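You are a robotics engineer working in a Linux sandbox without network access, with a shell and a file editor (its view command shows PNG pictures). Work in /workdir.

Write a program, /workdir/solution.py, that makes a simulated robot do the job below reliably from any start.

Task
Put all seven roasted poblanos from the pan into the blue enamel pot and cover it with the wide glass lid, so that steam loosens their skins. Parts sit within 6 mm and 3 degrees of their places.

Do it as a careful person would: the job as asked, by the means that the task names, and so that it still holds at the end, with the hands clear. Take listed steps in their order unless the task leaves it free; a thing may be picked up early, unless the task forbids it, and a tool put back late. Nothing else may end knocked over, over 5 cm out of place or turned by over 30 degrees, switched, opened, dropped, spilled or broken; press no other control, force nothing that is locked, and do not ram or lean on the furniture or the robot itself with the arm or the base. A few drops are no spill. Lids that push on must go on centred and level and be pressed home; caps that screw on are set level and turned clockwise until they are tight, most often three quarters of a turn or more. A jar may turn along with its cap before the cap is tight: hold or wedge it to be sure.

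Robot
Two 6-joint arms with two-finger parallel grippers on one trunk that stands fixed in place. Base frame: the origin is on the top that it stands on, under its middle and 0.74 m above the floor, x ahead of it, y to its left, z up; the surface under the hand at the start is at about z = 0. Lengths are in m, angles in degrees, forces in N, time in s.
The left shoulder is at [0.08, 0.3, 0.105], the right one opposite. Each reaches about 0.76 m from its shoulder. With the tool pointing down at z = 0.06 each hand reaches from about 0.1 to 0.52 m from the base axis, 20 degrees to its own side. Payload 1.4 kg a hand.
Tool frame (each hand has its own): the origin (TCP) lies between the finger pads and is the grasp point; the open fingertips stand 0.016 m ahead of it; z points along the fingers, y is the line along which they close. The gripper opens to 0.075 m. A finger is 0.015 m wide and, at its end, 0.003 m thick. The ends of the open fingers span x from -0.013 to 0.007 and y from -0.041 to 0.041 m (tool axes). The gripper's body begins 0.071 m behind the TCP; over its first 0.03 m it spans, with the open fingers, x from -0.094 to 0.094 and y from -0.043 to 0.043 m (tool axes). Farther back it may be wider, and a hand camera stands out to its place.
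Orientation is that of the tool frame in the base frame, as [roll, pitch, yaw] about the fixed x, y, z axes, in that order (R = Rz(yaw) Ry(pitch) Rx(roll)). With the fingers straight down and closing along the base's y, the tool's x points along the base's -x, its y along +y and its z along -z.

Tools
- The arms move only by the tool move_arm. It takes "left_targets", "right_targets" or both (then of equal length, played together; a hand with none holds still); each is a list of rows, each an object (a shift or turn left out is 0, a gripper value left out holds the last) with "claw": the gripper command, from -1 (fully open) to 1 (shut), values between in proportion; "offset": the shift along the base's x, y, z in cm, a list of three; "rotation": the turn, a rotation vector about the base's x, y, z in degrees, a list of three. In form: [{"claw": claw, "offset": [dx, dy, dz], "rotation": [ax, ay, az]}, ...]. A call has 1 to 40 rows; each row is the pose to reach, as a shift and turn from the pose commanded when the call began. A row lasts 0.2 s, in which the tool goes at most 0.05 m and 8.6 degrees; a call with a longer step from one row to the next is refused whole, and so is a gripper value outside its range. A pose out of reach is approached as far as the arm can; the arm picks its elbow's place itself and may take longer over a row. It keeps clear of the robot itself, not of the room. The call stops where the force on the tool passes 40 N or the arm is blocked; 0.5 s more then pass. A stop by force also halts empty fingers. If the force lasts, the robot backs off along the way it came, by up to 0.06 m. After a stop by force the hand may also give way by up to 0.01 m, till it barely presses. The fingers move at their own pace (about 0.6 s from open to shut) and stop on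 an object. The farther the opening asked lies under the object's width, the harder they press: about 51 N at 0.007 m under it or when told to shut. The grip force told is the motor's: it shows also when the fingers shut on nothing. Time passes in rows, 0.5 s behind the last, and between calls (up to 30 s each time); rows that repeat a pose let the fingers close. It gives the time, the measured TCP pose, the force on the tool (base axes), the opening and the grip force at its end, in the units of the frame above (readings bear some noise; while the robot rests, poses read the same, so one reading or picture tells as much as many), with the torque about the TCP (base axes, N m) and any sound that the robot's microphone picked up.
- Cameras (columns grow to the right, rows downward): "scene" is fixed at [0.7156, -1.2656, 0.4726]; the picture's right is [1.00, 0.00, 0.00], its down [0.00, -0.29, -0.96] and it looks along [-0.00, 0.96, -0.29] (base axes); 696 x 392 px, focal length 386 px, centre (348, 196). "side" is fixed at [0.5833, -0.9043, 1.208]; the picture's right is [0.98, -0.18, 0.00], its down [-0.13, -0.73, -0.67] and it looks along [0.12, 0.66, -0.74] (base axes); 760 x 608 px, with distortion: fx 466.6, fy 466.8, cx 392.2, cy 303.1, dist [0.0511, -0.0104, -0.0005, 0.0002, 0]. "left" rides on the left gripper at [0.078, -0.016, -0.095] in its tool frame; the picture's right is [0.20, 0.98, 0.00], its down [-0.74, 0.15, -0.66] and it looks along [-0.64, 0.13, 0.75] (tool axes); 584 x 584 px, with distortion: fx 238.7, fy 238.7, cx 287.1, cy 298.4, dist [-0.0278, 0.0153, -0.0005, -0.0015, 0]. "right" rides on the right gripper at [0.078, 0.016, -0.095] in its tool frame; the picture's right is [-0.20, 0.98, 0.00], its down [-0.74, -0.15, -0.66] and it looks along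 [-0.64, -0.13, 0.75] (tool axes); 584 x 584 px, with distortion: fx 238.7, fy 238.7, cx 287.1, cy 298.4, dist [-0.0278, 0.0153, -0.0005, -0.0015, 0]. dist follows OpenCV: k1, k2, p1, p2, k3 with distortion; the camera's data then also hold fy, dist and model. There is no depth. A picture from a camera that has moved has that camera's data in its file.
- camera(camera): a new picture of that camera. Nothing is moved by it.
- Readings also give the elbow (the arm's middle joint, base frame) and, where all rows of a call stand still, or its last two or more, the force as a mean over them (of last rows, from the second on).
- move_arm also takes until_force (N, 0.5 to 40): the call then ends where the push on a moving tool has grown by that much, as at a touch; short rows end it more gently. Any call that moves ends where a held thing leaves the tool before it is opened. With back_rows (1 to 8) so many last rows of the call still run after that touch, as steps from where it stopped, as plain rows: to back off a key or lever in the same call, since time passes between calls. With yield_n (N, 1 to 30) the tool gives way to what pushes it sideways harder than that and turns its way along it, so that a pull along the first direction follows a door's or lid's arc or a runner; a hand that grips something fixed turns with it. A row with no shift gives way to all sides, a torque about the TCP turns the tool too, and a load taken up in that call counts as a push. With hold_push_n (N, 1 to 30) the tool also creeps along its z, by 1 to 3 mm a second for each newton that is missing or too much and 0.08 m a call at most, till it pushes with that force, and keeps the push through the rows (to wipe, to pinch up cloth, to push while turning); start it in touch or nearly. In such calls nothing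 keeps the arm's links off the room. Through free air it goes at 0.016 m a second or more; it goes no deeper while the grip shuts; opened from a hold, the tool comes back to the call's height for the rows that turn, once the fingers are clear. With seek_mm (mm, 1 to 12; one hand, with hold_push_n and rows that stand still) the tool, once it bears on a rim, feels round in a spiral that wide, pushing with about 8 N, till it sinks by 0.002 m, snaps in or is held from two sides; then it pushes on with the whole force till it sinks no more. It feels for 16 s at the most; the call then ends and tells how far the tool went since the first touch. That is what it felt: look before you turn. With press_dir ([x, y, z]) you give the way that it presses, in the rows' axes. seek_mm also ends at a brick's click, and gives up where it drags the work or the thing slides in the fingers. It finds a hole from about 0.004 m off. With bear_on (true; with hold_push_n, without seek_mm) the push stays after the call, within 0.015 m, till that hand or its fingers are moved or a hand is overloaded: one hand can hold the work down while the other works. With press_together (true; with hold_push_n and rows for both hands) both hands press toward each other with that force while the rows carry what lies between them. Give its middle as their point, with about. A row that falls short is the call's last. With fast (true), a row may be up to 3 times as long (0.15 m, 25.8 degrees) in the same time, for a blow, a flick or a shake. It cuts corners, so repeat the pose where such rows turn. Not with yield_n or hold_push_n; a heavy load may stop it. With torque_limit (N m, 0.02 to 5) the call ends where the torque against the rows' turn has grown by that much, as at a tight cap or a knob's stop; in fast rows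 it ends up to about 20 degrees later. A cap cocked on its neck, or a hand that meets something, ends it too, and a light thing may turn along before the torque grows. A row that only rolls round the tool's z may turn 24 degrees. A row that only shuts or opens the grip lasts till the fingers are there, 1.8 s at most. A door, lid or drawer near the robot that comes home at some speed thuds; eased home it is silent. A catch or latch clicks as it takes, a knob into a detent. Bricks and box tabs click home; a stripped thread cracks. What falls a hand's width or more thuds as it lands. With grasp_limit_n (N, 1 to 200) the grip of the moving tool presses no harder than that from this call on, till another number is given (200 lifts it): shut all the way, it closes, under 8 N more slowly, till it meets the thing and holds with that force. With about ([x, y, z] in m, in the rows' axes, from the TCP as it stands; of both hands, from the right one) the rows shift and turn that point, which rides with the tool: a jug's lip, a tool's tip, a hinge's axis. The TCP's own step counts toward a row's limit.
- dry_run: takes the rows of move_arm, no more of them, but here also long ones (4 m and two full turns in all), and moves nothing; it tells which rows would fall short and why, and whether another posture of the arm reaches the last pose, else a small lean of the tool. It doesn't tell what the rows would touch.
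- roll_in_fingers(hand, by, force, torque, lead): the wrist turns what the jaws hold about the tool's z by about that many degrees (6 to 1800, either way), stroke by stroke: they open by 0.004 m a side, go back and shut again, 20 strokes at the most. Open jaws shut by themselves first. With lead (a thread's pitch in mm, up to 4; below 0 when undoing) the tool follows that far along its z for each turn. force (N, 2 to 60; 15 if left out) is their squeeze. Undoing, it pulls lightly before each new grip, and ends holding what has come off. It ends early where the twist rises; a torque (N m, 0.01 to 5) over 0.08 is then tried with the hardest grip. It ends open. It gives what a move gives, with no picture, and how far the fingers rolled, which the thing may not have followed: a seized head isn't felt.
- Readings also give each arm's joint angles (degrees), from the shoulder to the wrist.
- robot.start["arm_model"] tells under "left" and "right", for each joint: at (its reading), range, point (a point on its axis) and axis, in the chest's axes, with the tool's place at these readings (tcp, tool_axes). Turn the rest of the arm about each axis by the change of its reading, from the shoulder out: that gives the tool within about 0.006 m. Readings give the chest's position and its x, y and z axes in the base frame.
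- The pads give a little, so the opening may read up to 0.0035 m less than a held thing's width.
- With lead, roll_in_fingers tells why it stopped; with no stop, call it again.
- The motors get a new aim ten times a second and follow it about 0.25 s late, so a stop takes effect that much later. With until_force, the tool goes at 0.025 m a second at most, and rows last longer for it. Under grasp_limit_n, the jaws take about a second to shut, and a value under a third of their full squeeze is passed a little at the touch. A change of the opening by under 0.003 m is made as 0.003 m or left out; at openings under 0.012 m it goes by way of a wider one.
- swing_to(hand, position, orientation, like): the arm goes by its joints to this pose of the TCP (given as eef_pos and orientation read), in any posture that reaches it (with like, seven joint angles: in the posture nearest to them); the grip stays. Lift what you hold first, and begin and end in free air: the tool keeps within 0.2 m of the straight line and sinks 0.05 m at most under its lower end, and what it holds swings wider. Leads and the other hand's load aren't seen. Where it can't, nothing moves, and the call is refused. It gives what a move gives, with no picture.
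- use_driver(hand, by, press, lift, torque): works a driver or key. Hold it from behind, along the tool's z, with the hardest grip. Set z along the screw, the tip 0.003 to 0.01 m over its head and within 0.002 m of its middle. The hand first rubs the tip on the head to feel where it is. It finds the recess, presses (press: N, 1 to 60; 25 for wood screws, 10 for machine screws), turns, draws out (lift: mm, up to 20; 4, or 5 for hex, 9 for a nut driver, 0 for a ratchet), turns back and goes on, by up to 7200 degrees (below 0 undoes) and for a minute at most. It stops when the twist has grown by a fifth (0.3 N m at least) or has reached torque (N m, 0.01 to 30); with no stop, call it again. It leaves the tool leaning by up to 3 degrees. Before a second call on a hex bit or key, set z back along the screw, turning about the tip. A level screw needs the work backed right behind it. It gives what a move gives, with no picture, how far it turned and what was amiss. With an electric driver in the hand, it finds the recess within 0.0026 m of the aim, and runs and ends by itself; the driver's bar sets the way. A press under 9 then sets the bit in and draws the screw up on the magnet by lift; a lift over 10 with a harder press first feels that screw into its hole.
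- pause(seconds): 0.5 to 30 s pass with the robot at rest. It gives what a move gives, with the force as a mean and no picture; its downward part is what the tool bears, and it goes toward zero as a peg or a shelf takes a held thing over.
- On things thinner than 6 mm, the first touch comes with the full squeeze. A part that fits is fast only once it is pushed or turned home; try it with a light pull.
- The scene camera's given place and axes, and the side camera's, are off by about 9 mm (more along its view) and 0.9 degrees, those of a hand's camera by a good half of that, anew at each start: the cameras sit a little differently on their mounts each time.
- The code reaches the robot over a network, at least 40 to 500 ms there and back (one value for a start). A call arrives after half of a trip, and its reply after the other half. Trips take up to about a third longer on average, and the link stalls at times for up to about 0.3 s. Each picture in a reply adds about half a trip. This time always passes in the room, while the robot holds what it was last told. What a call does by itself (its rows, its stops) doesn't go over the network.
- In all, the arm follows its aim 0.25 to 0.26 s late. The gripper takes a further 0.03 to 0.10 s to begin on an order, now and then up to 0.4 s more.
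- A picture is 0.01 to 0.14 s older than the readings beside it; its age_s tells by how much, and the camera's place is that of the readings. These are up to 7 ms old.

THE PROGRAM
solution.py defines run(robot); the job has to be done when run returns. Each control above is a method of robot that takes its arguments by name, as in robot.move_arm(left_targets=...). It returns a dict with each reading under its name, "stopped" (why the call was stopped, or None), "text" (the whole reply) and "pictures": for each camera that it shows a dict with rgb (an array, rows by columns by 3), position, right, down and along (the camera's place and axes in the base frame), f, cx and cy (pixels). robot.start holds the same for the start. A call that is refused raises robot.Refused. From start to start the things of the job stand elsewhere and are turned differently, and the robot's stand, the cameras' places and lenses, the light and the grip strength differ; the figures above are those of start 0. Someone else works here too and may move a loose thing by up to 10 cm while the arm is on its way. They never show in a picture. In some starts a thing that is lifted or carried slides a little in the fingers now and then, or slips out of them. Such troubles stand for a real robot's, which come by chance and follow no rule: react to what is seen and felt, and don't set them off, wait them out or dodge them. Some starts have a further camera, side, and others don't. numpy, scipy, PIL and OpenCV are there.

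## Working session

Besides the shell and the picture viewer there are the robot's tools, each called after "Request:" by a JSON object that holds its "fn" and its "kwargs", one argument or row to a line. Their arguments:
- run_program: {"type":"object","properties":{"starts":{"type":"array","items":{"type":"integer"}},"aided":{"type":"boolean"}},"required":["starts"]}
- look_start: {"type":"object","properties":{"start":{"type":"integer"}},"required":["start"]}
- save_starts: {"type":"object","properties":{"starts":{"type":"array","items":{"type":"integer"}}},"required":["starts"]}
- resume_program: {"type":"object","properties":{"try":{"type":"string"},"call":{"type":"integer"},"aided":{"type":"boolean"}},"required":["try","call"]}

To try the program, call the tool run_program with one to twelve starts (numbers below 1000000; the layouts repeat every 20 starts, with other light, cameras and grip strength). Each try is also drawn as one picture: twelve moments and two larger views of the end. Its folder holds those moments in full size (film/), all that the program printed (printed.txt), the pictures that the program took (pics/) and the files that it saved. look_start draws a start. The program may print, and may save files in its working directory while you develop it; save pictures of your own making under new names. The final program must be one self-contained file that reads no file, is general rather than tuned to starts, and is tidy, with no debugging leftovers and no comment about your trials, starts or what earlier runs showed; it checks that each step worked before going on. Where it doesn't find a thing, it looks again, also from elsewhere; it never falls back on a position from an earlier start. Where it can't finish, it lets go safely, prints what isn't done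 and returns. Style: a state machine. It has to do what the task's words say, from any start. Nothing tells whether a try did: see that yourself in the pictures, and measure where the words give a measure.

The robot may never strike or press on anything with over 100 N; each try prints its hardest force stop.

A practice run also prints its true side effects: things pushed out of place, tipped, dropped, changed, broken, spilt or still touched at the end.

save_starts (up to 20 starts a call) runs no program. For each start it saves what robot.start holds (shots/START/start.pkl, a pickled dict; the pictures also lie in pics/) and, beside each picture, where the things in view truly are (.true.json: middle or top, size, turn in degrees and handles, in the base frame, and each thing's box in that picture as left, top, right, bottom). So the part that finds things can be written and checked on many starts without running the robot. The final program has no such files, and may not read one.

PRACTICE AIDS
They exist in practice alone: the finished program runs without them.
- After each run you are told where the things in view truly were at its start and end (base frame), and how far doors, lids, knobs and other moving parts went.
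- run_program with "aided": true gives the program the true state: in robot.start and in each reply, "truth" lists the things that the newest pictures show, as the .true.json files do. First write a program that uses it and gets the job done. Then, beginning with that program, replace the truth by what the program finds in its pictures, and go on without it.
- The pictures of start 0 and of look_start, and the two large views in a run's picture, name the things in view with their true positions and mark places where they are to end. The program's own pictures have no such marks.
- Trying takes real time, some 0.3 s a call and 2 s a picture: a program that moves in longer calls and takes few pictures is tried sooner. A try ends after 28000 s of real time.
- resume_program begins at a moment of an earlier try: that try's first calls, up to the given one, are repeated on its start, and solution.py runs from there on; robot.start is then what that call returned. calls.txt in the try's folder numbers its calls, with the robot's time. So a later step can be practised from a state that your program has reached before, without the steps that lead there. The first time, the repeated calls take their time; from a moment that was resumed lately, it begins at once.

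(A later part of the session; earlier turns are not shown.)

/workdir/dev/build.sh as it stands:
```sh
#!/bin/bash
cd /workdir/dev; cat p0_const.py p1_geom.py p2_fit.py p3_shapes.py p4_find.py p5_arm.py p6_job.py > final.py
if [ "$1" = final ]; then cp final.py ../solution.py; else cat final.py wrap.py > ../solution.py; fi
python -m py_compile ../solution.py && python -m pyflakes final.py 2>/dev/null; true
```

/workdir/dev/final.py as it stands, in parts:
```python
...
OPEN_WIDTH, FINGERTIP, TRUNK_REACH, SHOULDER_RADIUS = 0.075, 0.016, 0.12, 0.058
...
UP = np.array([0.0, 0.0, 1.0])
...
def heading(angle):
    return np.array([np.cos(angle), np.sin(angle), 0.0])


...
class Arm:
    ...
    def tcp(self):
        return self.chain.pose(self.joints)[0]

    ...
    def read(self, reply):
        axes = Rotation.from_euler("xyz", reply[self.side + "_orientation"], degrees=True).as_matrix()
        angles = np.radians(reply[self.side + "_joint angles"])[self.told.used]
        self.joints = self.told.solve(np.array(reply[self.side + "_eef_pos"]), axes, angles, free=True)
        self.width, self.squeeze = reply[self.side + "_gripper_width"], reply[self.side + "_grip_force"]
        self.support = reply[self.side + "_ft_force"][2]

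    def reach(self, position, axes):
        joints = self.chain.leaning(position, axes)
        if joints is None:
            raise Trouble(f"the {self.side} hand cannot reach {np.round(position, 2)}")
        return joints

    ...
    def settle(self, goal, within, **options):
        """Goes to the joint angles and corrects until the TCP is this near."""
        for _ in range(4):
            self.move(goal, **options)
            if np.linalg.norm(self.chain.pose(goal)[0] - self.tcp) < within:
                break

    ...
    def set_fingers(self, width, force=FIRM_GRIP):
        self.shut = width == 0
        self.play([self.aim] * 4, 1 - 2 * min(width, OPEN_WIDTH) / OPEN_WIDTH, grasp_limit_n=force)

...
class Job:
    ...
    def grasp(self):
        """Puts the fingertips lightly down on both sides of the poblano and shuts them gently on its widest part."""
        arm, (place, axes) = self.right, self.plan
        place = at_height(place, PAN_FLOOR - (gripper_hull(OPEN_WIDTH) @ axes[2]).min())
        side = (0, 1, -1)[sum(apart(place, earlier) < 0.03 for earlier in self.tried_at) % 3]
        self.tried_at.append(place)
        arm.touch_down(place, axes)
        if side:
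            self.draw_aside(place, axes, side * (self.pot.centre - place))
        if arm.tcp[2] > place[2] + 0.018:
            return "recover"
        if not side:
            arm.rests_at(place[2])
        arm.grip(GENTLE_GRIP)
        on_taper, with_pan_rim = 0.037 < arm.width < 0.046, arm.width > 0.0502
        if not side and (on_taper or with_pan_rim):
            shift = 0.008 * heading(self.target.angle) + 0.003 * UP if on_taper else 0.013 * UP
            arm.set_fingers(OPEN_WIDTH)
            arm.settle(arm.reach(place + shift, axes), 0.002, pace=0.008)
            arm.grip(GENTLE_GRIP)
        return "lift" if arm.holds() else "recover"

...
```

Request:
{"fn": "resume_program", "kwargs": {
  "try": "032_start900007",
  "call": 191
}}

```text
start 900007: the program ran to its end; ended at 356 s after 1 calls; force stops 0; side effects: enamel pot lid is still touched; picture: runs/041_start900007/film.png
truly, at the start (base frame, m): blue enamel pot middle [0.4, 0.13, 0.055], turned 165.0 degrees; roasted poblano middle [0.547, -0.141, 0.021], turned -156.0 degrees; roasted poblano middle [0.471, -0.124, 0.021], turned 12.0 degrees; roasted poblano middle [0.391, -0.138, 0.021], turned -159.0 degrees; roasted poblano middle [0.311, -0.137, 0.021], turned -169.0 degrees; roasted poblano middle [0.513, -0.267, 0.021], turned 27.0 degrees; roasted poblano middle [0.426, -0.28, 0.021], turned -170.0 degrees; roasted poblano middle [0.344, -0.264, 0.021], turned 22.0 degrees; wide glass lid middle [0.444, 0.472, 0.03], turned 95.0 degrees; roasting pan middle [0.429, -0.203, 0.007], turned 89.0 degrees; mill spindle middle [0.305, -0.448, 0.098], turned 90.0 degrees; spindle block middle [0.305, -0.47, 0.019], turned 90.0 degrees; crank washer middle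 [0.305, -0.498, 0.039], turned 90.0 degrees; clay dish middle [0.16, -0.455, 0.019], turned 90.0 degrees; nylon bush middle [0.245, -0.552, 0.012], turned 90.0 degrees; wing nut middle [0.325, -0.6, 0.01], turned -170.0 degrees
truly, at the end (base frame, m): blue enamel pot middle [0.4, 0.13, 0.055], turned 165.0 degrees; roasted poblano middle [0.362, 0.192, 0.035], turned -103.0 degrees; roasted poblano middle [0.445, 0.14, 0.021], turned -92.0 degrees; roasted poblano middle [0.418, 0.094, 0.021], turned -95.0 degrees; roasted poblano middle [0.346, 0.099, 0.03], turned 65.0 degrees; roasted poblano middle [0.331, 0.163, 0.021], turned 44.0 degrees; roasted poblano middle [0.412, 0.213, 0.021], turned 75.0 degrees; roasted poblano middle [0.481, 0.184, 0.021], turned 69.0 degrees; wide glass lid middle [0.444, 0.473, 0.03], turned 95.0 degrees; roasting pan middle [0.429, -0.203, 0.007], turned 89.0 degrees; slotted divider middle [0.369, 0.42, -0.31], turned 90.0 degrees; slotted divider middle [0.333, 0.42, -0.31], turned 90.0 degrees; slotted divider middle [0.297, 0.42, -0.31], turned 90.0 degrees; slotted divider middle [0.261, 0.42, -0.31], turned 90.0 degrees; divider stand middle [0.315, 0.42, -0.34], turned 90.0 degrees; mill spindle middle [0.305, -0.448, 0.098], turned 90.0 degrees
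stopped: None
clock 355.9
left_eef_pos [0.4445, 0.4771, 0.0563]
left_orientation [-179.4, 25.2, -155.4]
left_ft_force [-2.9, -1.1, 3.0]
left_mean force [-2.34, -1.19, 2.93]
left_wrist_torque [0.05, 0.01, 0.02]
left_gripper_width 0.0391
left_grip_force 59.9
left_joint angles [-25.0, 21.2, 0.0, 95.9, 37.7, 89.3, -0.4]
left_elbow [0.1648, 0.3491, 0.3509]
left joints allow a turn about the tool's z of [120.0, -120.0]
[]
```

Request:
{"fn": "resume_program", "kwargs": {
  "try": "032_start900007",
  "call": 192
}}

```text
start 900007: the program ran to its end; ended at 358 s after 1 calls; force stops 0; side effects: enamel pot lid is still touched; picture: runs/042_start900007/film.png
truly, at the start (base frame, m): blue enamel pot middle [0.4, 0.13, 0.055], turned 165.0 degrees; roasted poblano middle [0.547, -0.141, 0.021], turned -156.0 degrees; roasted poblano middle [0.471, -0.124, 0.021], turned 12.0 degrees; roasted poblano middle [0.391, -0.138, 0.021], turned -159.0 degrees; roasted poblano middle [0.311, -0.137, 0.021], turned -169.0 degrees; roasted poblano middle [0.513, -0.267, 0.021], turned 27.0 degrees; roasted poblano middle [0.426, -0.28, 0.021], turned -170.0 degrees; roasted poblano middle [0.344, -0.264, 0.021], turned 22.0 degrees; wide glass lid middle [0.444, 0.472, 0.03], turned 95.0 degrees; roasting pan middle [0.429, -0.203, 0.007], turned 89.0 degrees; mill spindle middle [0.305, -0.448, 0.098], turned 90.0 degrees; spindle block middle [0.305, -0.47, 0.019], turned 90.0 degrees; crank washer middle [0.305, -0.498, 0.039], turned 90.0 degrees; clay dish middle [0.16, -0.455, 0.019], turned 90.0 degrees; nylon bush middle [0.245, -0.552, 0.012], turned 90.0 degrees; wing nut middle [0.325, -0.6, 0.01], turned -170.0 degrees
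truly, at the end (base frame, m): blue enamel pot middle [0.4, 0.13, 0.055], turned 165.0 degrees; roasted poblano middle [0.362, 0.192, 0.035], turned -103.0 degrees; roasted poblano middle [0.445, 0.14, 0.021], turned -92.0 degrees; roasted poblano middle [0.418, 0.094, 0.021], turned -95.0 degrees; roasted poblano middle [0.346, 0.099, 0.03], turned 65.0 degrees; roasted poblano middle [0.331, 0.163, 0.021], turned 44.0 degrees; roasted poblano middle [0.412, 0.213, 0.021], turned 75.0 degrees; roasted poblano middle [0.481, 0.184, 0.021], turned 69.0 degrees; wide glass lid middle [0.431, 0.467, 0.049], turned 95.0 degrees; roasting pan middle [0.429, -0.203, 0.007], turned 89.0 degrees; slotted divider middle [0.369, 0.42, -0.31], turned 90.0 degrees; slotted divider middle [0.333, 0.42, -0.31], turned 90.0 degrees; slotted divider middle [0.297, 0.42, -0.31], turned 90.0 degrees; slotted divider middle [0.261, 0.42, -0.31], turned 90.0 degrees; mill spindle middle [0.305, -0.448, 0.098], turned 90.0 degrees; divider stand middle [0.315, 0.42, -0.34], turned 90.0 degrees
stopped: None
clock 358.1
left_eef_pos [0.4339, 0.4717, 0.0764]
left_orientation [-179.4, 20.9, -155.5]
left_ft_force [-3.5, -1.5, -8.4]
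left_wrist_torque [0.04, -0.08, 0.04]
left_gripper_width 0.0391
left_grip_force 60.1
left_joint angles [-24.9, 21.6, 0.0, 89.9, 47.7, 89.2, -0.4]
left_elbow [0.1661, 0.349, 0.351]
left joints allow a turn about the tool's z of [120.0, -120.0]
[]
```

Request:
{"fn": "resume_program", "kwargs": {
  "try": "032_start900007",
  "call": 193
}}

```text
start 900007: the program ran to its end; ended at 360 s after 1 calls; force stops 0; side effects: none; picture: runs/043_start900007/film.png
truly, at the start (base frame, m): blue enamel pot middle [0.4, 0.13, 0.055], turned 165.0 degrees; roasted poblano middle [0.547, -0.141, 0.021], turned -156.0 degrees; roasted poblano middle [0.471, -0.124, 0.021], turned 12.0 degrees; roasted poblano middle [0.391, -0.138, 0.021], turned -159.0 degrees; roasted poblano middle [0.311, -0.137, 0.021], turned -169.0 degrees; roasted poblano middle [0.513, -0.267, 0.021], turned 27.0 degrees; roasted poblano middle [0.426, -0.28, 0.021], turned -170.0 degrees; roasted poblano middle [0.344, -0.264, 0.021], turned 22.0 degrees; wide glass lid middle [0.444, 0.472, 0.03], turned 95.0 degrees; roasting pan middle [0.429, -0.203, 0.007], turned 89.0 degrees; mill spindle middle [0.305, -0.448, 0.098], turned 90.0 degrees; spindle block middle [0.305, -0.47, 0.019], turned 90.0 degrees; crank washer middle [0.305, -0.498, 0.039], turned 90.0 degrees; clay dish middle [0.16, -0.455, 0.019], turned 90.0 degrees; nylon bush middle [0.245, -0.552, 0.012], turned 90.0 degrees; wing nut middle [0.325, -0.6, 0.01], turned -170.0 degrees
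truly, at the end (base frame, m): blue enamel pot middle [0.4, 0.13, 0.055], turned 165.0 degrees; roasted poblano middle [0.362, 0.192, 0.035], turned -103.0 degrees; roasted poblano middle [0.445, 0.14, 0.021], turned -92.0 degrees; roasted poblano middle [0.418, 0.094, 0.021], turned -95.0 degrees; roasted poblano middle [0.346, 0.099, 0.03], turned 65.0 degrees; roasted poblano middle [0.331, 0.163, 0.021], turned 44.0 degrees; roasted poblano middle [0.412, 0.213, 0.021], turned 75.0 degrees; roasted poblano middle [0.481, 0.184, 0.021], turned 69.0 degrees; wide glass lid middle [0.443, 0.473, 0.03], turned 94.0 degrees; roasting pan middle [0.429, -0.203, 0.007], turned 89.0 degrees; mill spindle middle [0.305, -0.448, 0.098], turned 90.0 degrees
stopped: stopped in row 6 (left hand): the held thing left the tool; the commanded pose is now the measured one
clock 360.0
left_eef_pos [0.4459, 0.4774, 0.1675]
left_orientation [-179.3, 25.9, -155.4]
left_ft_force [0.4, 0.2, -2.1]
left_wrist_torque [0.06, -0.06, 0.0]
left_gripper_width 0.0
left_grip_force 45.3
left_joint angles [-25.0, 20.5, 0.0, 71.7, 61.9, 89.2, -0.3]
left_elbow [0.1621, 0.347, 0.352]
left joints allow a turn about the tool's z of [120.0, -120.0]
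[]
```

```bash
cd /workdir/dev; python - <<'EOF'
p='p6_job.py'; s=open(p).read()
old="""            shift = 0.008 * heading(self.target.angle) + 0.003 * UP if on_taper else 0.013 * UP
            arm.set_fingers(OPEN_WIDTH)
            arm.settle(arm.reach(place + shift, axes), 0.002, pace=0.008)
"""
new="""            place = place + (0.008 * heading(self.target.angle) + 0.003 * UP if on_taper else 0.013 * UP)
            place[2] = max(place[2], arm.tcp[2] + 0.002)
            arm.set_fingers(OPEN_WIDTH)
            arm.settle(arm.reach(place, axes), 0.002, pace=0.008)
"""
assert s.count(old)==1
open(p,'w').write(s.replace(old,new))
EOF
./build.sh; diff final_032.py final.py; ls ../runs | sed 's/.*_start//' | sort -n | uniq | tr '\n' ' '
```

```text
1171c1171,1172
<             shift = 0.008 * heading(self.target.angle) + 0.003 * UP if on_taper else 0.013 * UP
---
>             place = place + (0.008 * heading(self.target.angle) + 0.003 * UP if on_taper else 0.013 * UP)
>             place[2] = max(place[2], arm.tcp[2] + 0.002)
1173c1174
<             arm.settle(arm.reach(place + shift, axes), 0.002, pace=0.008)
---
>             arm.settle(arm.reach(place, axes), 0.002, pace=0.008)
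0 1 2 3 4 5 6 7 8 9 10 11 12 13 14 15 16 17 18 19 20 21 22 23 24 25 26 27 28 29 30 31 32 33 34 35 36 37 38 39 40 41 42 43 100 101 102 103 104 105 106 107 108 109 110 111 112 113 114 115 116 117 118 119 220 221 222 223 5304 18265 27146 33907 41828 56789 60510 77431 85352 91273 104194 113015 231016 345677 456798 567819 678920 789041 800002 811123 822244 833365 844486 900007 911128 922249 933370 944491 955612 966733 977854 988975 990016 991237 992458 
```

Request:
{"fn": "run_program", "kwargs": {
  "starts": [101011,112131,123251,134372,145492,156600,167721,178842,189963,190084,201205,212326],
  "aided": false
}}

```text
start 101011: the program ran to its end; ended at 390 s after 213 calls; force stops 0; side effects: none; picture: runs/044_start101011/film.png
truly, at the start (base frame, m): blue enamel pot middle [0.4, 0.08, 0.055], turned 165.0 degrees; roasted poblano middle [0.554, -0.197, 0.021], turned -157.0 degrees; roasted poblano middle [0.478, -0.18, 0.021], turned 11.0 degrees; roasted poblano middle [0.398, -0.193, 0.021], turned -160.0 degrees; roasted poblano middle [0.318, -0.19, 0.021], turned -170.0 degrees; roasted poblano middle [0.518, -0.323, 0.021], turned 26.0 degrees; roasted poblano middle [0.431, -0.335, 0.021], turned -171.0 degrees; roasted poblano middle [0.348, -0.318, 0.021], turned 21.0 degrees; wide glass lid middle [0.425, 0.423, 0.03], turned 89.0 degrees; roasting pan middle [0.435, -0.258, 0.007], turned 88.0 degrees; mill spindle middle [0.305, -0.498, 0.098], turned 90.0 degrees; spindle block middle [0.305, -0.52, 0.019], turned 90.0 degrees; clay dish middle [0.16, -0.505, 0.019], turned 90.0 degrees; nylon bush middle [0.245, -0.602, 0.012], turned 90.0 degrees; wing nut middle [0.325, -0.65, 0.01], turned -170.0 degrees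; feed worm middle [0.255, -0.665, 0.017], turned 90.0 degrees
truly, at the end (base frame, m): blue enamel pot middle [0.4, 0.08, 0.055], turned 165.0 degrees; roasted poblano middle [0.382, 0.166, 0.026], turned -127.0 degrees; roasted poblano middle [0.395, -0.013, 0.021], turned -64.0 degrees; roasted poblano middle [0.349, 0.053, 0.021], turned -111.0 degrees; roasted poblano middle [0.441, 0.04, 0.021], turned -115.0 degrees; roasted poblano middle [0.359, 0.111, 0.021], turned 54.0 degrees; roasted poblano middle [0.428, 0.103, 0.021], turned -90.0 degrees; roasted poblano middle [0.469, 0.144, 0.021], turned 87.0 degrees; wide glass lid middle [0.399, 0.08, 0.132], turned 36.0 degrees; roasting pan middle [0.435, -0.258, 0.007], turned 88.0 degrees; mill spindle middle [0.305, -0.498, 0.098], turned 90.0 degrees; spindle block middle [0.305, -0.52, 0.019], turned 90.0 degrees; clay dish middle [0.16, -0.505, 0.019], turned 90.0 degrees
{'find_pot': 1, 'approach': 10, 'survey': 6, 'find_lid': 1, 'take_lid': 1, 'seat_lid': 1} in 7 covered True t 389.2

start 112131: the program ran to its end; ended at 382 s after 212 calls; force stops 0; side effects: none; picture: runs/044_start112131/film.png
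truly, at the start (base frame, m): blue enamel pot middle [0.4, 0.08, 0.055], turned 165.0 degrees; roasted poblano middle [0.554, -0.197, 0.021], turned -157.0 degrees; roasted poblano middle [0.478, -0.18, 0.021], turned 11.0 degrees; roasted poblano middle [0.398, -0.193, 0.021], turned -160.0 degrees; roasted poblano middle [0.318, -0.19, 0.021], turned -170.0 degrees; roasted poblano middle [0.518, -0.323, 0.021], turned 26.0 degrees; roasted poblano middle [0.431, -0.335, 0.021], turned -171.0 degrees; roasted poblano middle [0.348, -0.318, 0.021], turned 21.0 degrees; wide glass lid middle [0.425, 0.423, 0.03], turned 89.0 degrees; roasting pan middle [0.435, -0.258, 0.007], turned 88.0 degrees; mill spindle middle [0.305, -0.498, 0.098], turned 90.0 degrees; spindle block middle [0.305, -0.52, 0.019], turned 90.0 degrees; clay dish middle [0.16, -0.505, 0.019], turned 90.0 degrees; nylon bush middle [0.245, -0.602, 0.012], turned 90.0 degrees; wing nut middle [0.325, -0.65, 0.01], turned -170.0 degrees; feed worm middle [0.255, -0.665, 0.017], turned 90.0 degrees
truly, at the end (base frame, m): blue enamel pot middle [0.4, 0.08, 0.055], turned 165.0 degrees; roasted poblano middle [0.404, 0.011, 0.035], turned 35.0 degrees; roasted poblano middle [0.435, 0.042, 0.023], turned 131.0 degrees; roasted poblano middle [0.429, 0.103, 0.021], turned -119.0 degrees; roasted poblano middle [0.504, 0.109, 0.035], turned 144.0 degrees; roasted poblano middle [0.361, 0.114, 0.021], turned 72.0 degrees; roasted poblano middle [0.348, 0.058, 0.021], turned -113.0 degrees; roasted poblano middle [0.457, 0.149, 0.021], turned -112.0 degrees; wide glass lid middle [0.398, 0.08, 0.132], turned 37.0 degrees; roasting pan middle [0.435, -0.258, 0.007], turned 88.0 degrees; mill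 spindle middle [0.305, -0.498, 0.098], turned 90.0 degrees
{'find_pot': 1, 'approach': 9, 'survey': 4, 'find_lid': 1, 'take_lid': 1, 'seat_lid': 1} in 7 covered True t 382.3

start 123251: the program ran to its end; ended at 443 s after 216 calls; force stops 0; side effects: none; picture: runs/044_start123251/film.png
truly, at the start (base frame, m): blue enamel pot middle [0.4, 0.08, 0.055], turned 165.0 degrees; roasted poblano middle [0.554, -0.197, 0.021], turned -157.0 degrees; roasted poblano middle [0.478, -0.18, 0.021], turned 11.0 degrees; roasted poblano middle [0.398, -0.193, 0.021], turned -160.0 degrees; roasted poblano middle [0.318, -0.19, 0.021], turned -170.0 degrees; roasted poblano middle [0.518, -0.323, 0.021], turned 26.0 degrees; roasted poblano middle [0.431, -0.335, 0.021], turned -171.0 degrees; roasted poblano middle [0.348, -0.318, 0.021], turned 21.0 degrees; wide glass lid middle [0.425, 0.423, 0.03], turned 89.0 degrees; roasting pan middle [0.435, -0.258, 0.007], turned 88.0 degrees; mill spindle middle [0.305, -0.498, 0.098], turned 90.0 degrees; spindle block middle [0.305, -0.52, 0.019], turned 90.0 degrees; crank washer middle [0.305, -0.548, 0.039], turned 90.0 degrees; clay dish middle [0.16, -0.505, 0.019], turned 90.0 degrees; nylon bush middle [0.245, -0.602, 0.012], turned 90.0 degrees; wing nut middle [0.325, -0.65, 0.01], turned -170.0 degrees
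truly, at the end (base frame, m): blue enamel pot middle [0.4, 0.08, 0.055], turned 165.0 degrees; roasted poblano middle [0.42, 0.197, 0.023], turned -84.0 degrees; roasted poblano middle [0.475, 0.043, 0.033], turned 114.0 degrees; roasted poblano middle [0.344, 0.066, 0.021], turned -44.0 degrees; roasted poblano middle [0.362, 0.114, 0.03], turned -42.0 degrees; roasted poblano middle [0.408, 0.02, 0.021], turned 151.0 degrees; roasted poblano middle [0.452, 0.146, 0.021], turned -75.0 degrees; roasted poblano middle [0.435, 0.086, 0.021], turned 85.0 degrees; wide glass lid middle [0.4, 0.081, 0.132], turned 37.0 degrees; roasting pan middle [0.435, -0.258, 0.007], turned 88.0 degrees; mill spindle middle [0.305, -0.498, 0.098], turned 90.0 degrees
{'find_pot': 1, 'approach': 10, 'survey': 5, 'find_lid': 1, 'take_lid': 1, 'seat_lid': 1} in 7 covered True t 442.3

start 134372: the program ran to its end; ended at 435 s after 242 calls; force stops 0; side effects: none; picture: runs/044_start134372/film.png
truly, at the start (base frame, m): blue enamel pot middle [0.337, 0.084, 0.055], turned 169.0 degrees; roasted poblano middle [0.497, -0.194, 0.021], turned -154.0 degrees; roasted poblano middle [0.421, -0.181, 0.021], turned 14.0 degrees; roasted poblano middle [0.341, -0.198, 0.021], turned -157.0 degrees; roasted poblano middle [0.262, -0.2, 0.021], turned -167.0 degrees; roasted poblano middle [0.468, -0.322, 0.021], turned 29.0 degrees; roasted poblano middle [0.382, -0.339, 0.021], turned -168.0 degrees; roasted poblano middle [0.299, -0.326, 0.021], turned 24.0 degrees; wide glass lid middle [0.364, 0.423, 0.03], turned 94.0 degrees; roasting pan middle [0.382, -0.261, 0.007], turned 91.0 degrees; mill spindle middle [0.255, -0.498, 0.098], turned 90.0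 degrees; spindle block middle [0.255, -0.52, 0.019], turned 90.0 degrees; crank washer middle [0.255, -0.548, 0.039], turned 90.0 degrees; clay dish middle [0.11, -0.505, 0.019], turned 90.0 degrees; nylon bush middle [0.195, -0.602, 0.012], turned 90.0 degrees; wing nut middle [0.275, -0.65, 0.01], turned -170.0 degrees
truly, at the end (base frame, m): blue enamel pot middle [0.337, 0.084, 0.055], turned 169.0 degrees; roasted poblano middle [0.261, 0.165, 0.025], turned -43.0 degrees; roasted poblano middle [0.444, 0.086, 0.021], turned 17.0 degrees; roasted poblano middle [0.272, 0.076, 0.021], turned -109.0 degrees; roasted poblano middle [0.316, 0.148, 0.021], turned -32.0 degrees; roasted poblano middle [0.351, 0.025, 0.021], turned 176.0 degrees; roasted poblano middle [0.396, 0.08, 0.025], turned -135.0 degrees; roasted poblano middle [0.384, 0.153, 0.021], turned 107.0 degrees; wide glass lid middle [0.337, 0.084, 0.132], turned 33.0 degrees; roasting pan middle [0.382, -0.261, 0.007], turned 91.0 degrees; mill spindle middle [0.255, -0.498, 0.098], turned 90.0 degrees
{'find_pot': 1, 'approach': 11, 'survey': 5, 'recover': 1, 'find_lid': 1, 'take_lid': 1, 'seat_lid': 1} in 7 covered True t 434.6

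start 145492: the program ran to its end; ended at 439 s after 240 calls; force stops 0; side effects: none; picture: runs/044_start145492/film.png
truly, at the start (base frame, m): blue enamel pot middle [0.337, 0.084, 0.055], turned 169.0 degrees; roasted poblano middle [0.497, -0.194, 0.021], turned -154.0 degrees; roasted poblano middle [0.421, -0.181, 0.021], turned 14.0 degrees; roasted poblano middle [0.341, -0.198, 0.021], turned -157.0 degrees; roasted poblano middle [0.262, -0.2, 0.021], turned -167.0 degrees; roasted poblano middle [0.468, -0.322, 0.021], turned 29.0 degrees; roasted poblano middle [0.382, -0.339, 0.021], turned -168.0 degrees; roasted poblano middle [0.299, -0.326, 0.021], turned 24.0 degrees; wide glass lid middle [0.364, 0.423, 0.03], turned 94.0 degrees; roasting pan middle [0.382, -0.261, 0.007], turned 91.0 degrees; mill spindle middle [0.255, -0.498, 0.098], turned 90.0 degrees; spindle block middle [0.255, -0.52, 0.019], turned 90.0 degrees; crank washer middle [0.255, -0.548, 0.039], turned 90.0 degrees; clay dish middle [0.11, -0.505, 0.019], turned 90.0 degrees; nylon bush middle [0.195, -0.602, 0.012], turned 90.0 degrees; wing nut middle [0.275, -0.65, 0.01], turned -170.0 degrees
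truly, at the end (base frame, m): blue enamel pot middle [0.339, 0.083, 0.055], turned 168.0 degrees; roasted poblano middle [0.444, 0.04, 0.018], turned -179.0 degrees; roasted poblano middle [0.398, 0.099, 0.021], turned 117.0 degrees; roasted poblano middle [0.373, 0.157, 0.021], turned -35.0 degrees; roasted poblano middle [0.278, 0.019, 0.027], turned 65.0 degrees; roasted poblano middle [0.354, 0.02, 0.021], turned -23.0 degrees; roasted poblano middle [0.266, 0.078, 0.021], turned 69.0 degrees; roasted poblano middle [0.306, 0.125, 0.021], turned 49.0 degrees; wide glass lid middle [0.338, 0.084, 0.132], turned 34.0 degrees; roasting pan middle [0.382, -0.261, 0.007], turned 91.0 degrees; mill spindle middle [0.255, -0.498, 0.098], turned 90.0 degrees; spindle block middle [0.255, -0.52, 0.019], turned 90.0 degrees; crank washer middle [0.255, -0.548, 0.039], turned 90.0 degrees; clay dish middle [0.11, -0.505, 0.019], turned 90.0 degrees
stop: lift row 5 (right hand): the held thing left t
{'find_pot': 1, 'approach': 11, 'survey': 5, 'recover': 1, 'find_lid': 1, 'take_lid': 1, 'seat_lid': 1} in 7 covered True t 439.2

start 156600: the program ran to its end; ended at 449 s after 202 calls; force stops 0; side effects: none; picture: runs/044_start156600/film.png
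truly, at the start (base frame, m): blue enamel pot middle [0.348, -0.022, 0.055], turned 166.0 degrees; roasted poblano middle [0.492, -0.303, 0.021], turned -157.0 degrees; roasted poblano middle [0.416, -0.286, 0.021], turned 11.0 degrees; roasted poblano middle [0.336, -0.298, 0.021], turned -160.0 degrees; roasted poblano middle [0.257, -0.295, 0.021], turned -170.0 degrees; roasted poblano middle [0.456, -0.429, 0.021], turned 26.0 degrees; roasted poblano middle [0.369, -0.441, 0.021], turned -171.0 degrees; roasted poblano middle [0.286, -0.423, 0.021], turned 21.0 degrees; wide glass lid middle [0.373, 0.321, 0.03], turned 94.0 degrees; mill spindle middle [0.255, -0.598, 0.098], turned 90.0 degrees; spindle block middle [0.255, -0.62, 0.019], turned 90.0 degrees; crank washer middle [0.255, -0.648, 0.039], turned 90.0 degrees; clay dish middle [0.11, -0.605, 0.019], turned 90.0 degrees; nylon bush middle [0.195, -0.702, 0.012], turned 90.0 degrees; roasting pan middle [0.373, -0.364, 0.007], turned 88.0 degrees; wing nut middle [0.275, -0.75, 0.01], turned -170.0 degrees
truly, at the end (base frame, m): blue enamel pot middle [0.348, -0.022, 0.055], turned 166.0 degrees; roasted poblano middle [0.328, -0.073, 0.055], turned -65.0 degrees; roasted poblano middle [0.349, -0.122, 0.025], turned 69.0 degrees; roasted poblano middle [0.327, -0.034, 0.021], turned -156.0 degrees; roasted poblano middle [0.405, 0.027, 0.021], turned -122.0 degrees; roasted poblano middle [0.407, -0.054, 0.021], turned -151.0 degrees; roasted poblano middle [0.279, -0.044, 0.021], turned -172.0 degrees; roasted poblano middle [0.333, 0.038, 0.021], turned 79.0 degrees; wide glass lid middle [0.348, -0.022, 0.132], turned 41.0 degrees; roasting pan middle [0.373, -0.364, 0.007], turned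 88.0 degrees; mill spindle middle [0.255, -0.598, 0.098], turned 90.0 degrees
{'find_pot': 1, 'approach': 9, 'survey': 4, 'find_lid': 1, 'take_lid': 1, 'seat_lid': 1} in 7 covered True t 448.3

start 167721: the program ran to its end; ended at 454 s after 207 calls; force stops 0; side effects: none; picture: runs/044_start167721/film.png
truly, at the start (base frame, m): blue enamel pot middle [0.4, 0.13, 0.055], turned 165.0 degrees; roasted poblano middle [0.536, -0.136, 0.021], turned -155.0 degrees; roasted poblano middle [0.459, -0.121, 0.021], turned 13.0 degrees; roasted poblano middle [0.379, -0.136, 0.021], turned -158.0 degrees; roasted poblano middle [0.3, -0.136, 0.021], turned -168.0 degrees; roasted poblano middle [0.504, -0.262, 0.021], turned 28.0 degrees; roasted poblano middle [0.417, -0.278, 0.021], turned -169.0 degrees; roasted poblano middle [0.334, -0.263, 0.021], turned 23.0 degrees; wide glass lid middle [0.427, 0.466, 0.03], turned 90.0 degrees; roasting pan middle [0.419, -0.2, 0.007], turned 90.0 degrees; mill spindle middle [0.305, -0.448, 0.098], turned 90.0 degrees; spindle block middle [0.305, -0.47, 0.019], turned 90.0 degrees; clay dish middle [0.16, -0.455, 0.019], turned 90.0 degrees; nylon bush middle [0.245, -0.552, 0.012], turned 90.0 degrees; wing nut middle [0.325, -0.6, 0.01], turned -170.0 degrees; feed worm middle [0.255, -0.615, 0.017], turned 90.0 degrees
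truly, at the end (base frame, m): blue enamel pot middle [0.4, 0.13, 0.055], turned 165.0 degrees; roasted poblano middle [0.324, 0.084, 0.021], turned 1.0 degrees; roasted poblano middle [0.367, 0.051, 0.024], turned 8.0 degrees; roasted poblano middle [0.48, 0.192, 0.021], turned 76.0 degrees; roasted poblano middle [0.478, 0.144, 0.021], turned 103.0 degrees; roasted poblano middle [0.346, 0.154, 0.021], turned -97.0 degrees; roasted poblano middle [0.421, 0.089, 0.021], turned -109.0 degrees; roasted poblano middle [0.41, 0.212, 0.021], turned 166.0 degrees; wide glass lid middle [0.399, 0.129, 0.132], turned 39.0 degrees; roasting pan middle [0.419, -0.2, 0.007], turned 90.0 degrees; mill spindle middle [0.305, -0.448, 0.098], turned 90.0 degrees
{'find_pot': 1, 'approach': 9, 'survey': 4, 'find_lid': 1, 'take_lid': 1, 'seat_lid': 1} in 7 covered True t 452.9

start 178842: the program ran to its end; ended at 423 s after 226 calls; force stops 0; side effects: none; picture: runs/044_start178842/film.png
truly, at the start (base frame, m): blue enamel pot middle [0.35, -0.02, 0.055], turned 165.0 degrees; roasted poblano middle [0.492, -0.3, 0.021], turned -157.0 degrees; roasted poblano middle [0.416, -0.282, 0.021], turned 11.0 degrees; roasted poblano middle [0.336, -0.295, 0.021], turned -160.0 degrees; roasted poblano middle [0.257, -0.293, 0.021], turned -170.0 degrees; roasted poblano middle [0.456, -0.425, 0.021], turned 26.0 degrees; roasted poblano middle [0.369, -0.438, 0.021], turned -171.0 degrees; roasted poblano middle [0.287, -0.42, 0.021], turned 21.0 degrees; wide glass lid middle [0.37, 0.327, 0.03], turned 90.0 degrees; roasting pan middle [0.374, -0.361, 0.007], turned 88.0 degrees; mill spindle middle [0.255, -0.598, 0.098], turned 90.0 degrees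; spindle block middle [0.255, -0.62, 0.019], turned 90.0 degrees; crank washer middle [0.255, -0.648, 0.039], turned 90.0 degrees; slotted divider middle [0.319, 0.27, -0.31], turned 90.0 degrees; slotted divider middle [0.283, 0.27, -0.31], turned 90.0 degrees; clay dish middle [0.11, -0.605, 0.019], turned 90.0 degrees
truly, at the end (base frame, m): blue enamel pot middle [0.35, -0.02, 0.055], turned 165.0 degrees; roasted poblano middle [0.464, -0.042, 0.021], turned -171.0 degrees; roasted poblano middle [0.289, -0.044, 0.021], turned 84.0 degrees; roasted poblano middle [0.373, -0.017, 0.021], turned -123.0 degrees; roasted poblano middle [0.412, 0.029, 0.021], turned -115.0 degrees; roasted poblano middle [0.31, 0.032, 0.027], turned -27.0 degrees; roasted poblano middle [0.382, -0.093, 0.021], turned -51.0 degrees; roasted poblano middle [0.337, -0.078, 0.038], turned 100.0 degrees; wide glass lid middle [0.349, -0.019, 0.132], turned 34.0 degrees; roasting pan middle [0.374, -0.361, 0.007], turned 88.0 degrees; mill spindle middle [0.255, -0.598, 0.098], turned 90.0 degrees
stop: carry row 9 (right hand): the held thing left t
{'find_pot': 1, 'approach': 11, 'survey': 5, 'recover': 1, 'find_lid': 1, 'take_lid': 1, 'seat_lid': 1} in 7 covered True t 422.3

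start 189963: the program ran to its end; ended at 354 s after 200 calls; force stops 0; side effects: none; picture: runs/044_start189963/film.png
truly, at the start (base frame, m): blue enamel pot middle [0.286, 0.088, 0.055], turned 180.0 degrees; roasted poblano middle [0.452, -0.197, 0.021], turned -156.0 degrees; roasted poblano middle [0.376, -0.182, 0.021], turned 13.0 degrees; roasted poblano middle [0.296, -0.197, 0.021], turned -159.0 degrees; roasted poblano middle [0.216, -0.197, 0.021], turned -169.0 degrees; roasted poblano middle [0.42, -0.323, 0.021], turned 28.0 degrees; roasted poblano middle [0.333, -0.339, 0.021], turned -170.0 degrees; roasted poblano middle [0.251, -0.323, 0.021], turned 23.0 degrees; wide glass lid middle [0.331, 0.428, 0.03], turned 86.0 degrees; roasting pan middle [0.335, -0.261, 0.007], turned 90.0 degrees; mill spindle middle [0.205, -0.498, 0.098], turned 90.0 degrees; spindle block middle [0.205, -0.52, 0.019], turned 90.0 degrees; crank washer middle [0.205, -0.548, 0.039], turned 90.0 degrees; clay dish middle [0.06, -0.505, 0.019], turned 90.0 degrees; nylon bush middle [0.145, -0.602, 0.012], turned 90.0 degrees
truly, at the end (base frame, m): blue enamel pot middle [0.286, 0.088, 0.055], turned 180.0 degrees; roasted poblano middle [0.386, 0.106, 0.025], turned -164.0 degrees; roasted poblano middle [0.324, 0.142, 0.021], turned 93.0 degrees; roasted poblano middle [0.219, 0.089, 0.021], turned -116.0 degrees; roasted poblano middle [0.213, 0.132, 0.033], turned -90.0 degrees; roasted poblano middle [0.312, 0.067, 0.021], turned 106.0 degrees; roasted poblano middle [0.255, 0.138, 0.021], turned -123.0 degrees; roasted poblano middle [0.283, 0.019, 0.021], turned 125.0 degrees; wide glass lid middle [0.286, 0.088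, 0.132], turned 18.0 degrees; roasting pan middle [0.336, -0.261, 0.007], turned 90.0 degrees; mill spindle middle [0.205, -0.498, 0.098], turned 90.0 degrees
{'find_pot': 1, 'approach': 9, 'survey': 4, 'find_lid': 1, 'take_lid': 1, 'seat_lid': 1} in 7 covered True t 353.9

start 190084: the program ran to its end; ended at 429 s after 208 calls; force stops 0; side effects: none; picture: runs/044_start190084/film.png
truly, at the start (base frame, m): blue enamel pot middle [0.343, 0.08, 0.055], turned 168.0 degrees; roasted poblano middle [0.494, -0.213, 0.021], turned -161.0 degrees; roasted poblano middle [0.419, -0.191, 0.021], turned 8.0 degrees; roasted poblano middle [0.338, -0.199, 0.021], turned -164.0 degrees; roasted poblano middle [0.259, -0.191, 0.021], turned -174.0 degrees; roasted poblano middle [0.45, -0.336, 0.021], turned 23.0 degrees; roasted poblano middle [0.363, -0.343, 0.021], turned -175.0 degrees; roasted poblano middle [0.282, -0.321, 0.021], turned 18.0 degrees; wide glass lid middle [0.387, 0.433, 0.03], turned 89.0 degrees; roasting pan middle [0.372, -0.266, 0.007], turned 85.0 degrees; mill spindle middle [0.255, -0.498, 0.098], turned 90.0 degrees; spindle block middle [0.255, -0.52, 0.019], turned 90.0 degrees; clay dish middle [0.11, -0.505, 0.019], turned 90.0 degrees; nylon bush middle [0.195, -0.602, 0.012], turned 90.0 degrees; wing nut middle [0.275, -0.65, 0.01], turned -170.0 degrees; corn husk tamale middle [0.301, 0.152, -0.284], turned 90.0 degrees
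truly, at the end (base frame, m): blue enamel pot middle [0.343, 0.08, 0.055], turned 168.0 degrees; roasted poblano middle [0.315, 0.19, 0.025], turned -81.0 degrees; roasted poblano middle [0.292, 0.125, 0.021], turned -120.0 degrees; roasted poblano middle [0.393, 0.069, 0.021], turned -99.0 degrees; roasted poblano middle [0.424, 0.122, 0.038], turned 141.0 degrees; roasted poblano middle [0.34, 0.016, 0.021], turned 150.0 degrees; roasted poblano middle [0.272, 0.066, 0.021], turned -107.0 degrees; roasted poblano middle [0.377, 0.133, 0.021], turned -154.0 degrees; wide glass lid middle [0.341, 0.08, 0.132], turned 26.0 degrees; roasting pan middle [0.372, -0.266, 0.007], turned 85.0 degrees; mill spindle middle [0.255, -0.498, 0.098], turned 90.0 degrees
{'find_pot': 1, 'approach': 10, 'survey': 5, 'find_lid': 1, 'take_lid': 1, 'seat_lid': 1} in 7 covered True t 428.2

start 201205: the program ran to its end; ended at 411 s after 220 calls; force stops 0; side effects: none; picture: runs/044_start201205/film.png
truly, at the start (base frame, m): blue enamel pot middle [0.35, 0.08, 0.055], turned 165.0 degrees; roasted poblano middle [0.488, -0.191, 0.021], turned -155.0 degrees; roasted poblano middle [0.412, -0.175, 0.021], turned 13.0 degrees; roasted poblano middle [0.332, -0.191, 0.021], turned -158.0 degrees; roasted poblano middle [0.252, -0.191, 0.021], turned -168.0 degrees; roasted poblano middle [0.456, -0.317, 0.021], turned 28.0 degrees; roasted poblano middle [0.37, -0.333, 0.021], turned -169.0 degrees; roasted poblano middle [0.287, -0.318, 0.021], turned 23.0 degrees; wide glass lid middle [0.374, 0.427, 0.03], turned 89.0 degrees; roasting pan middle [0.371, -0.255, 0.007], turned 90.0 degrees; mill spindle middle [0.255, -0.498, 0.098], turned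 90.0 degrees; spindle block middle [0.255, -0.52, 0.019], turned 90.0 degrees; clay dish middle [0.11, -0.505, 0.019], turned 90.0 degrees; nylon bush middle [0.195, -0.602, 0.012], turned 90.0 degrees; wing nut middle [0.275, -0.65, 0.01], turned -170.0 degrees; feed worm middle [0.205, -0.665, 0.017], turned 90.0 degrees
truly, at the end (base frame, m): blue enamel pot middle [0.35, 0.08, 0.055], turned 165.0 degrees; roasted poblano middle [0.349, 0.078, 0.035], turned 83.0 degrees; roasted poblano middle [0.306, 0.136, 0.021], turned -125.0 degrees; roasted poblano middle [0.395, 0.14, 0.021], turned 110.0 degrees; roasted poblano middle [0.367, 0.184, 0.026], turned -73.0 degrees; roasted poblano middle [0.363, 0.017, 0.021], turned 161.0 degrees; roasted poblano middle [0.418, 0.072, 0.021], turned 12.0 degrees; roasted poblano middle [0.297, 0.06, 0.021], turned -132.0 degrees; wide glass lid middle [0.35, 0.08, 0.132], turned 29.0 degrees; roasting pan middle [0.371, -0.255, 0.007], turned 90.0 degrees; mill spindle middle [0.255, -0.498, 0.098], turned 90.0 degrees
stop: lift_lid row 8 (left hand): the held thing left th
{'find_pot': 1, 'approach': 9, 'survey': 4, 'find_lid': 2, 'take_lid': 2, 'recover_lid': 1, 'seat_lid': 1} in 7 covered True t 410.8

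start 212326: the program ran to its end; ended at 369 s after 203 calls; force stops 0; side effects: none; picture: runs/044_start212326/film.png
truly, at the start (base frame, m): blue enamel pot middle [0.35, 0.08, 0.055], turned 165.0 degrees; roasted poblano middle [0.487, -0.186, 0.021], turned -156.0 degrees; roasted poblano middle [0.411, -0.17, 0.021], turned 13.0 degrees; roasted poblano middle [0.331, -0.186, 0.021], turned -159.0 degrees; roasted poblano middle [0.251, -0.185, 0.021], turned -169.0 degrees; roasted poblano middle [0.455, -0.312, 0.021], turned 28.0 degrees; roasted poblano middle [0.368, -0.327, 0.021], turned -170.0 degrees; roasted poblano middle [0.285, -0.312, 0.021], turned 23.0 degrees; wide glass lid middle [0.37, 0.419, 0.03], turned 91.0 degrees; roasting pan middle [0.37, -0.25, 0.007], turned 90.0 degrees; mill spindle middle [0.255, -0.498, 0.098], turned 90.0 degrees; spindle block middle [0.255, -0.52, 0.019], turned 90.0 degrees; crank washer middle [0.255, -0.548, 0.039], turned 90.0 degrees; clay dish middle [0.11, -0.505, 0.019], turned 90.0 degrees; nylon bush middle [0.195, -0.602, 0.012], turned 90.0 degrees; wing nut middle [0.275, -0.65, 0.01], turned -170.0 degrees
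truly, at the end (base frame, m): blue enamel pot middle [0.35, 0.08, 0.055], turned 165.0 degrees; roasted poblano middle [0.35, 0.182, 0.022], turned 14.0 degrees; roasted poblano middle [0.412, 0.066, 0.021], turned 76.0 degrees; roasted poblano middle [0.304, 0.126, 0.021], turned 118.0 degrees; roasted poblano middle [0.347, 0.09, 0.031], turned 146.0 degrees; roasted poblano middle [0.357, 0.006, 0.021], turned -21.0 degrees; roasted poblano middle [0.392, 0.145, 0.021], turned 172.0 degrees; roasted poblano middle [0.292, 0.036, 0.021], turned 1.0 degrees; wide glass lid middle [0.349, 0.079, 0.132], turned 31.0 degrees; roasting pan middle [0.37, -0.25, 0.007], turned 90.0 degrees; mill spindle middle [0.255, -0.498, 0.098], turned 90.0 degrees
{'find_pot': 1, 'approach': 10, 'survey': 5, 'find_lid': 1, 'take_lid': 1, 'seat_lid': 1} in 7 covered True t 369.0
```

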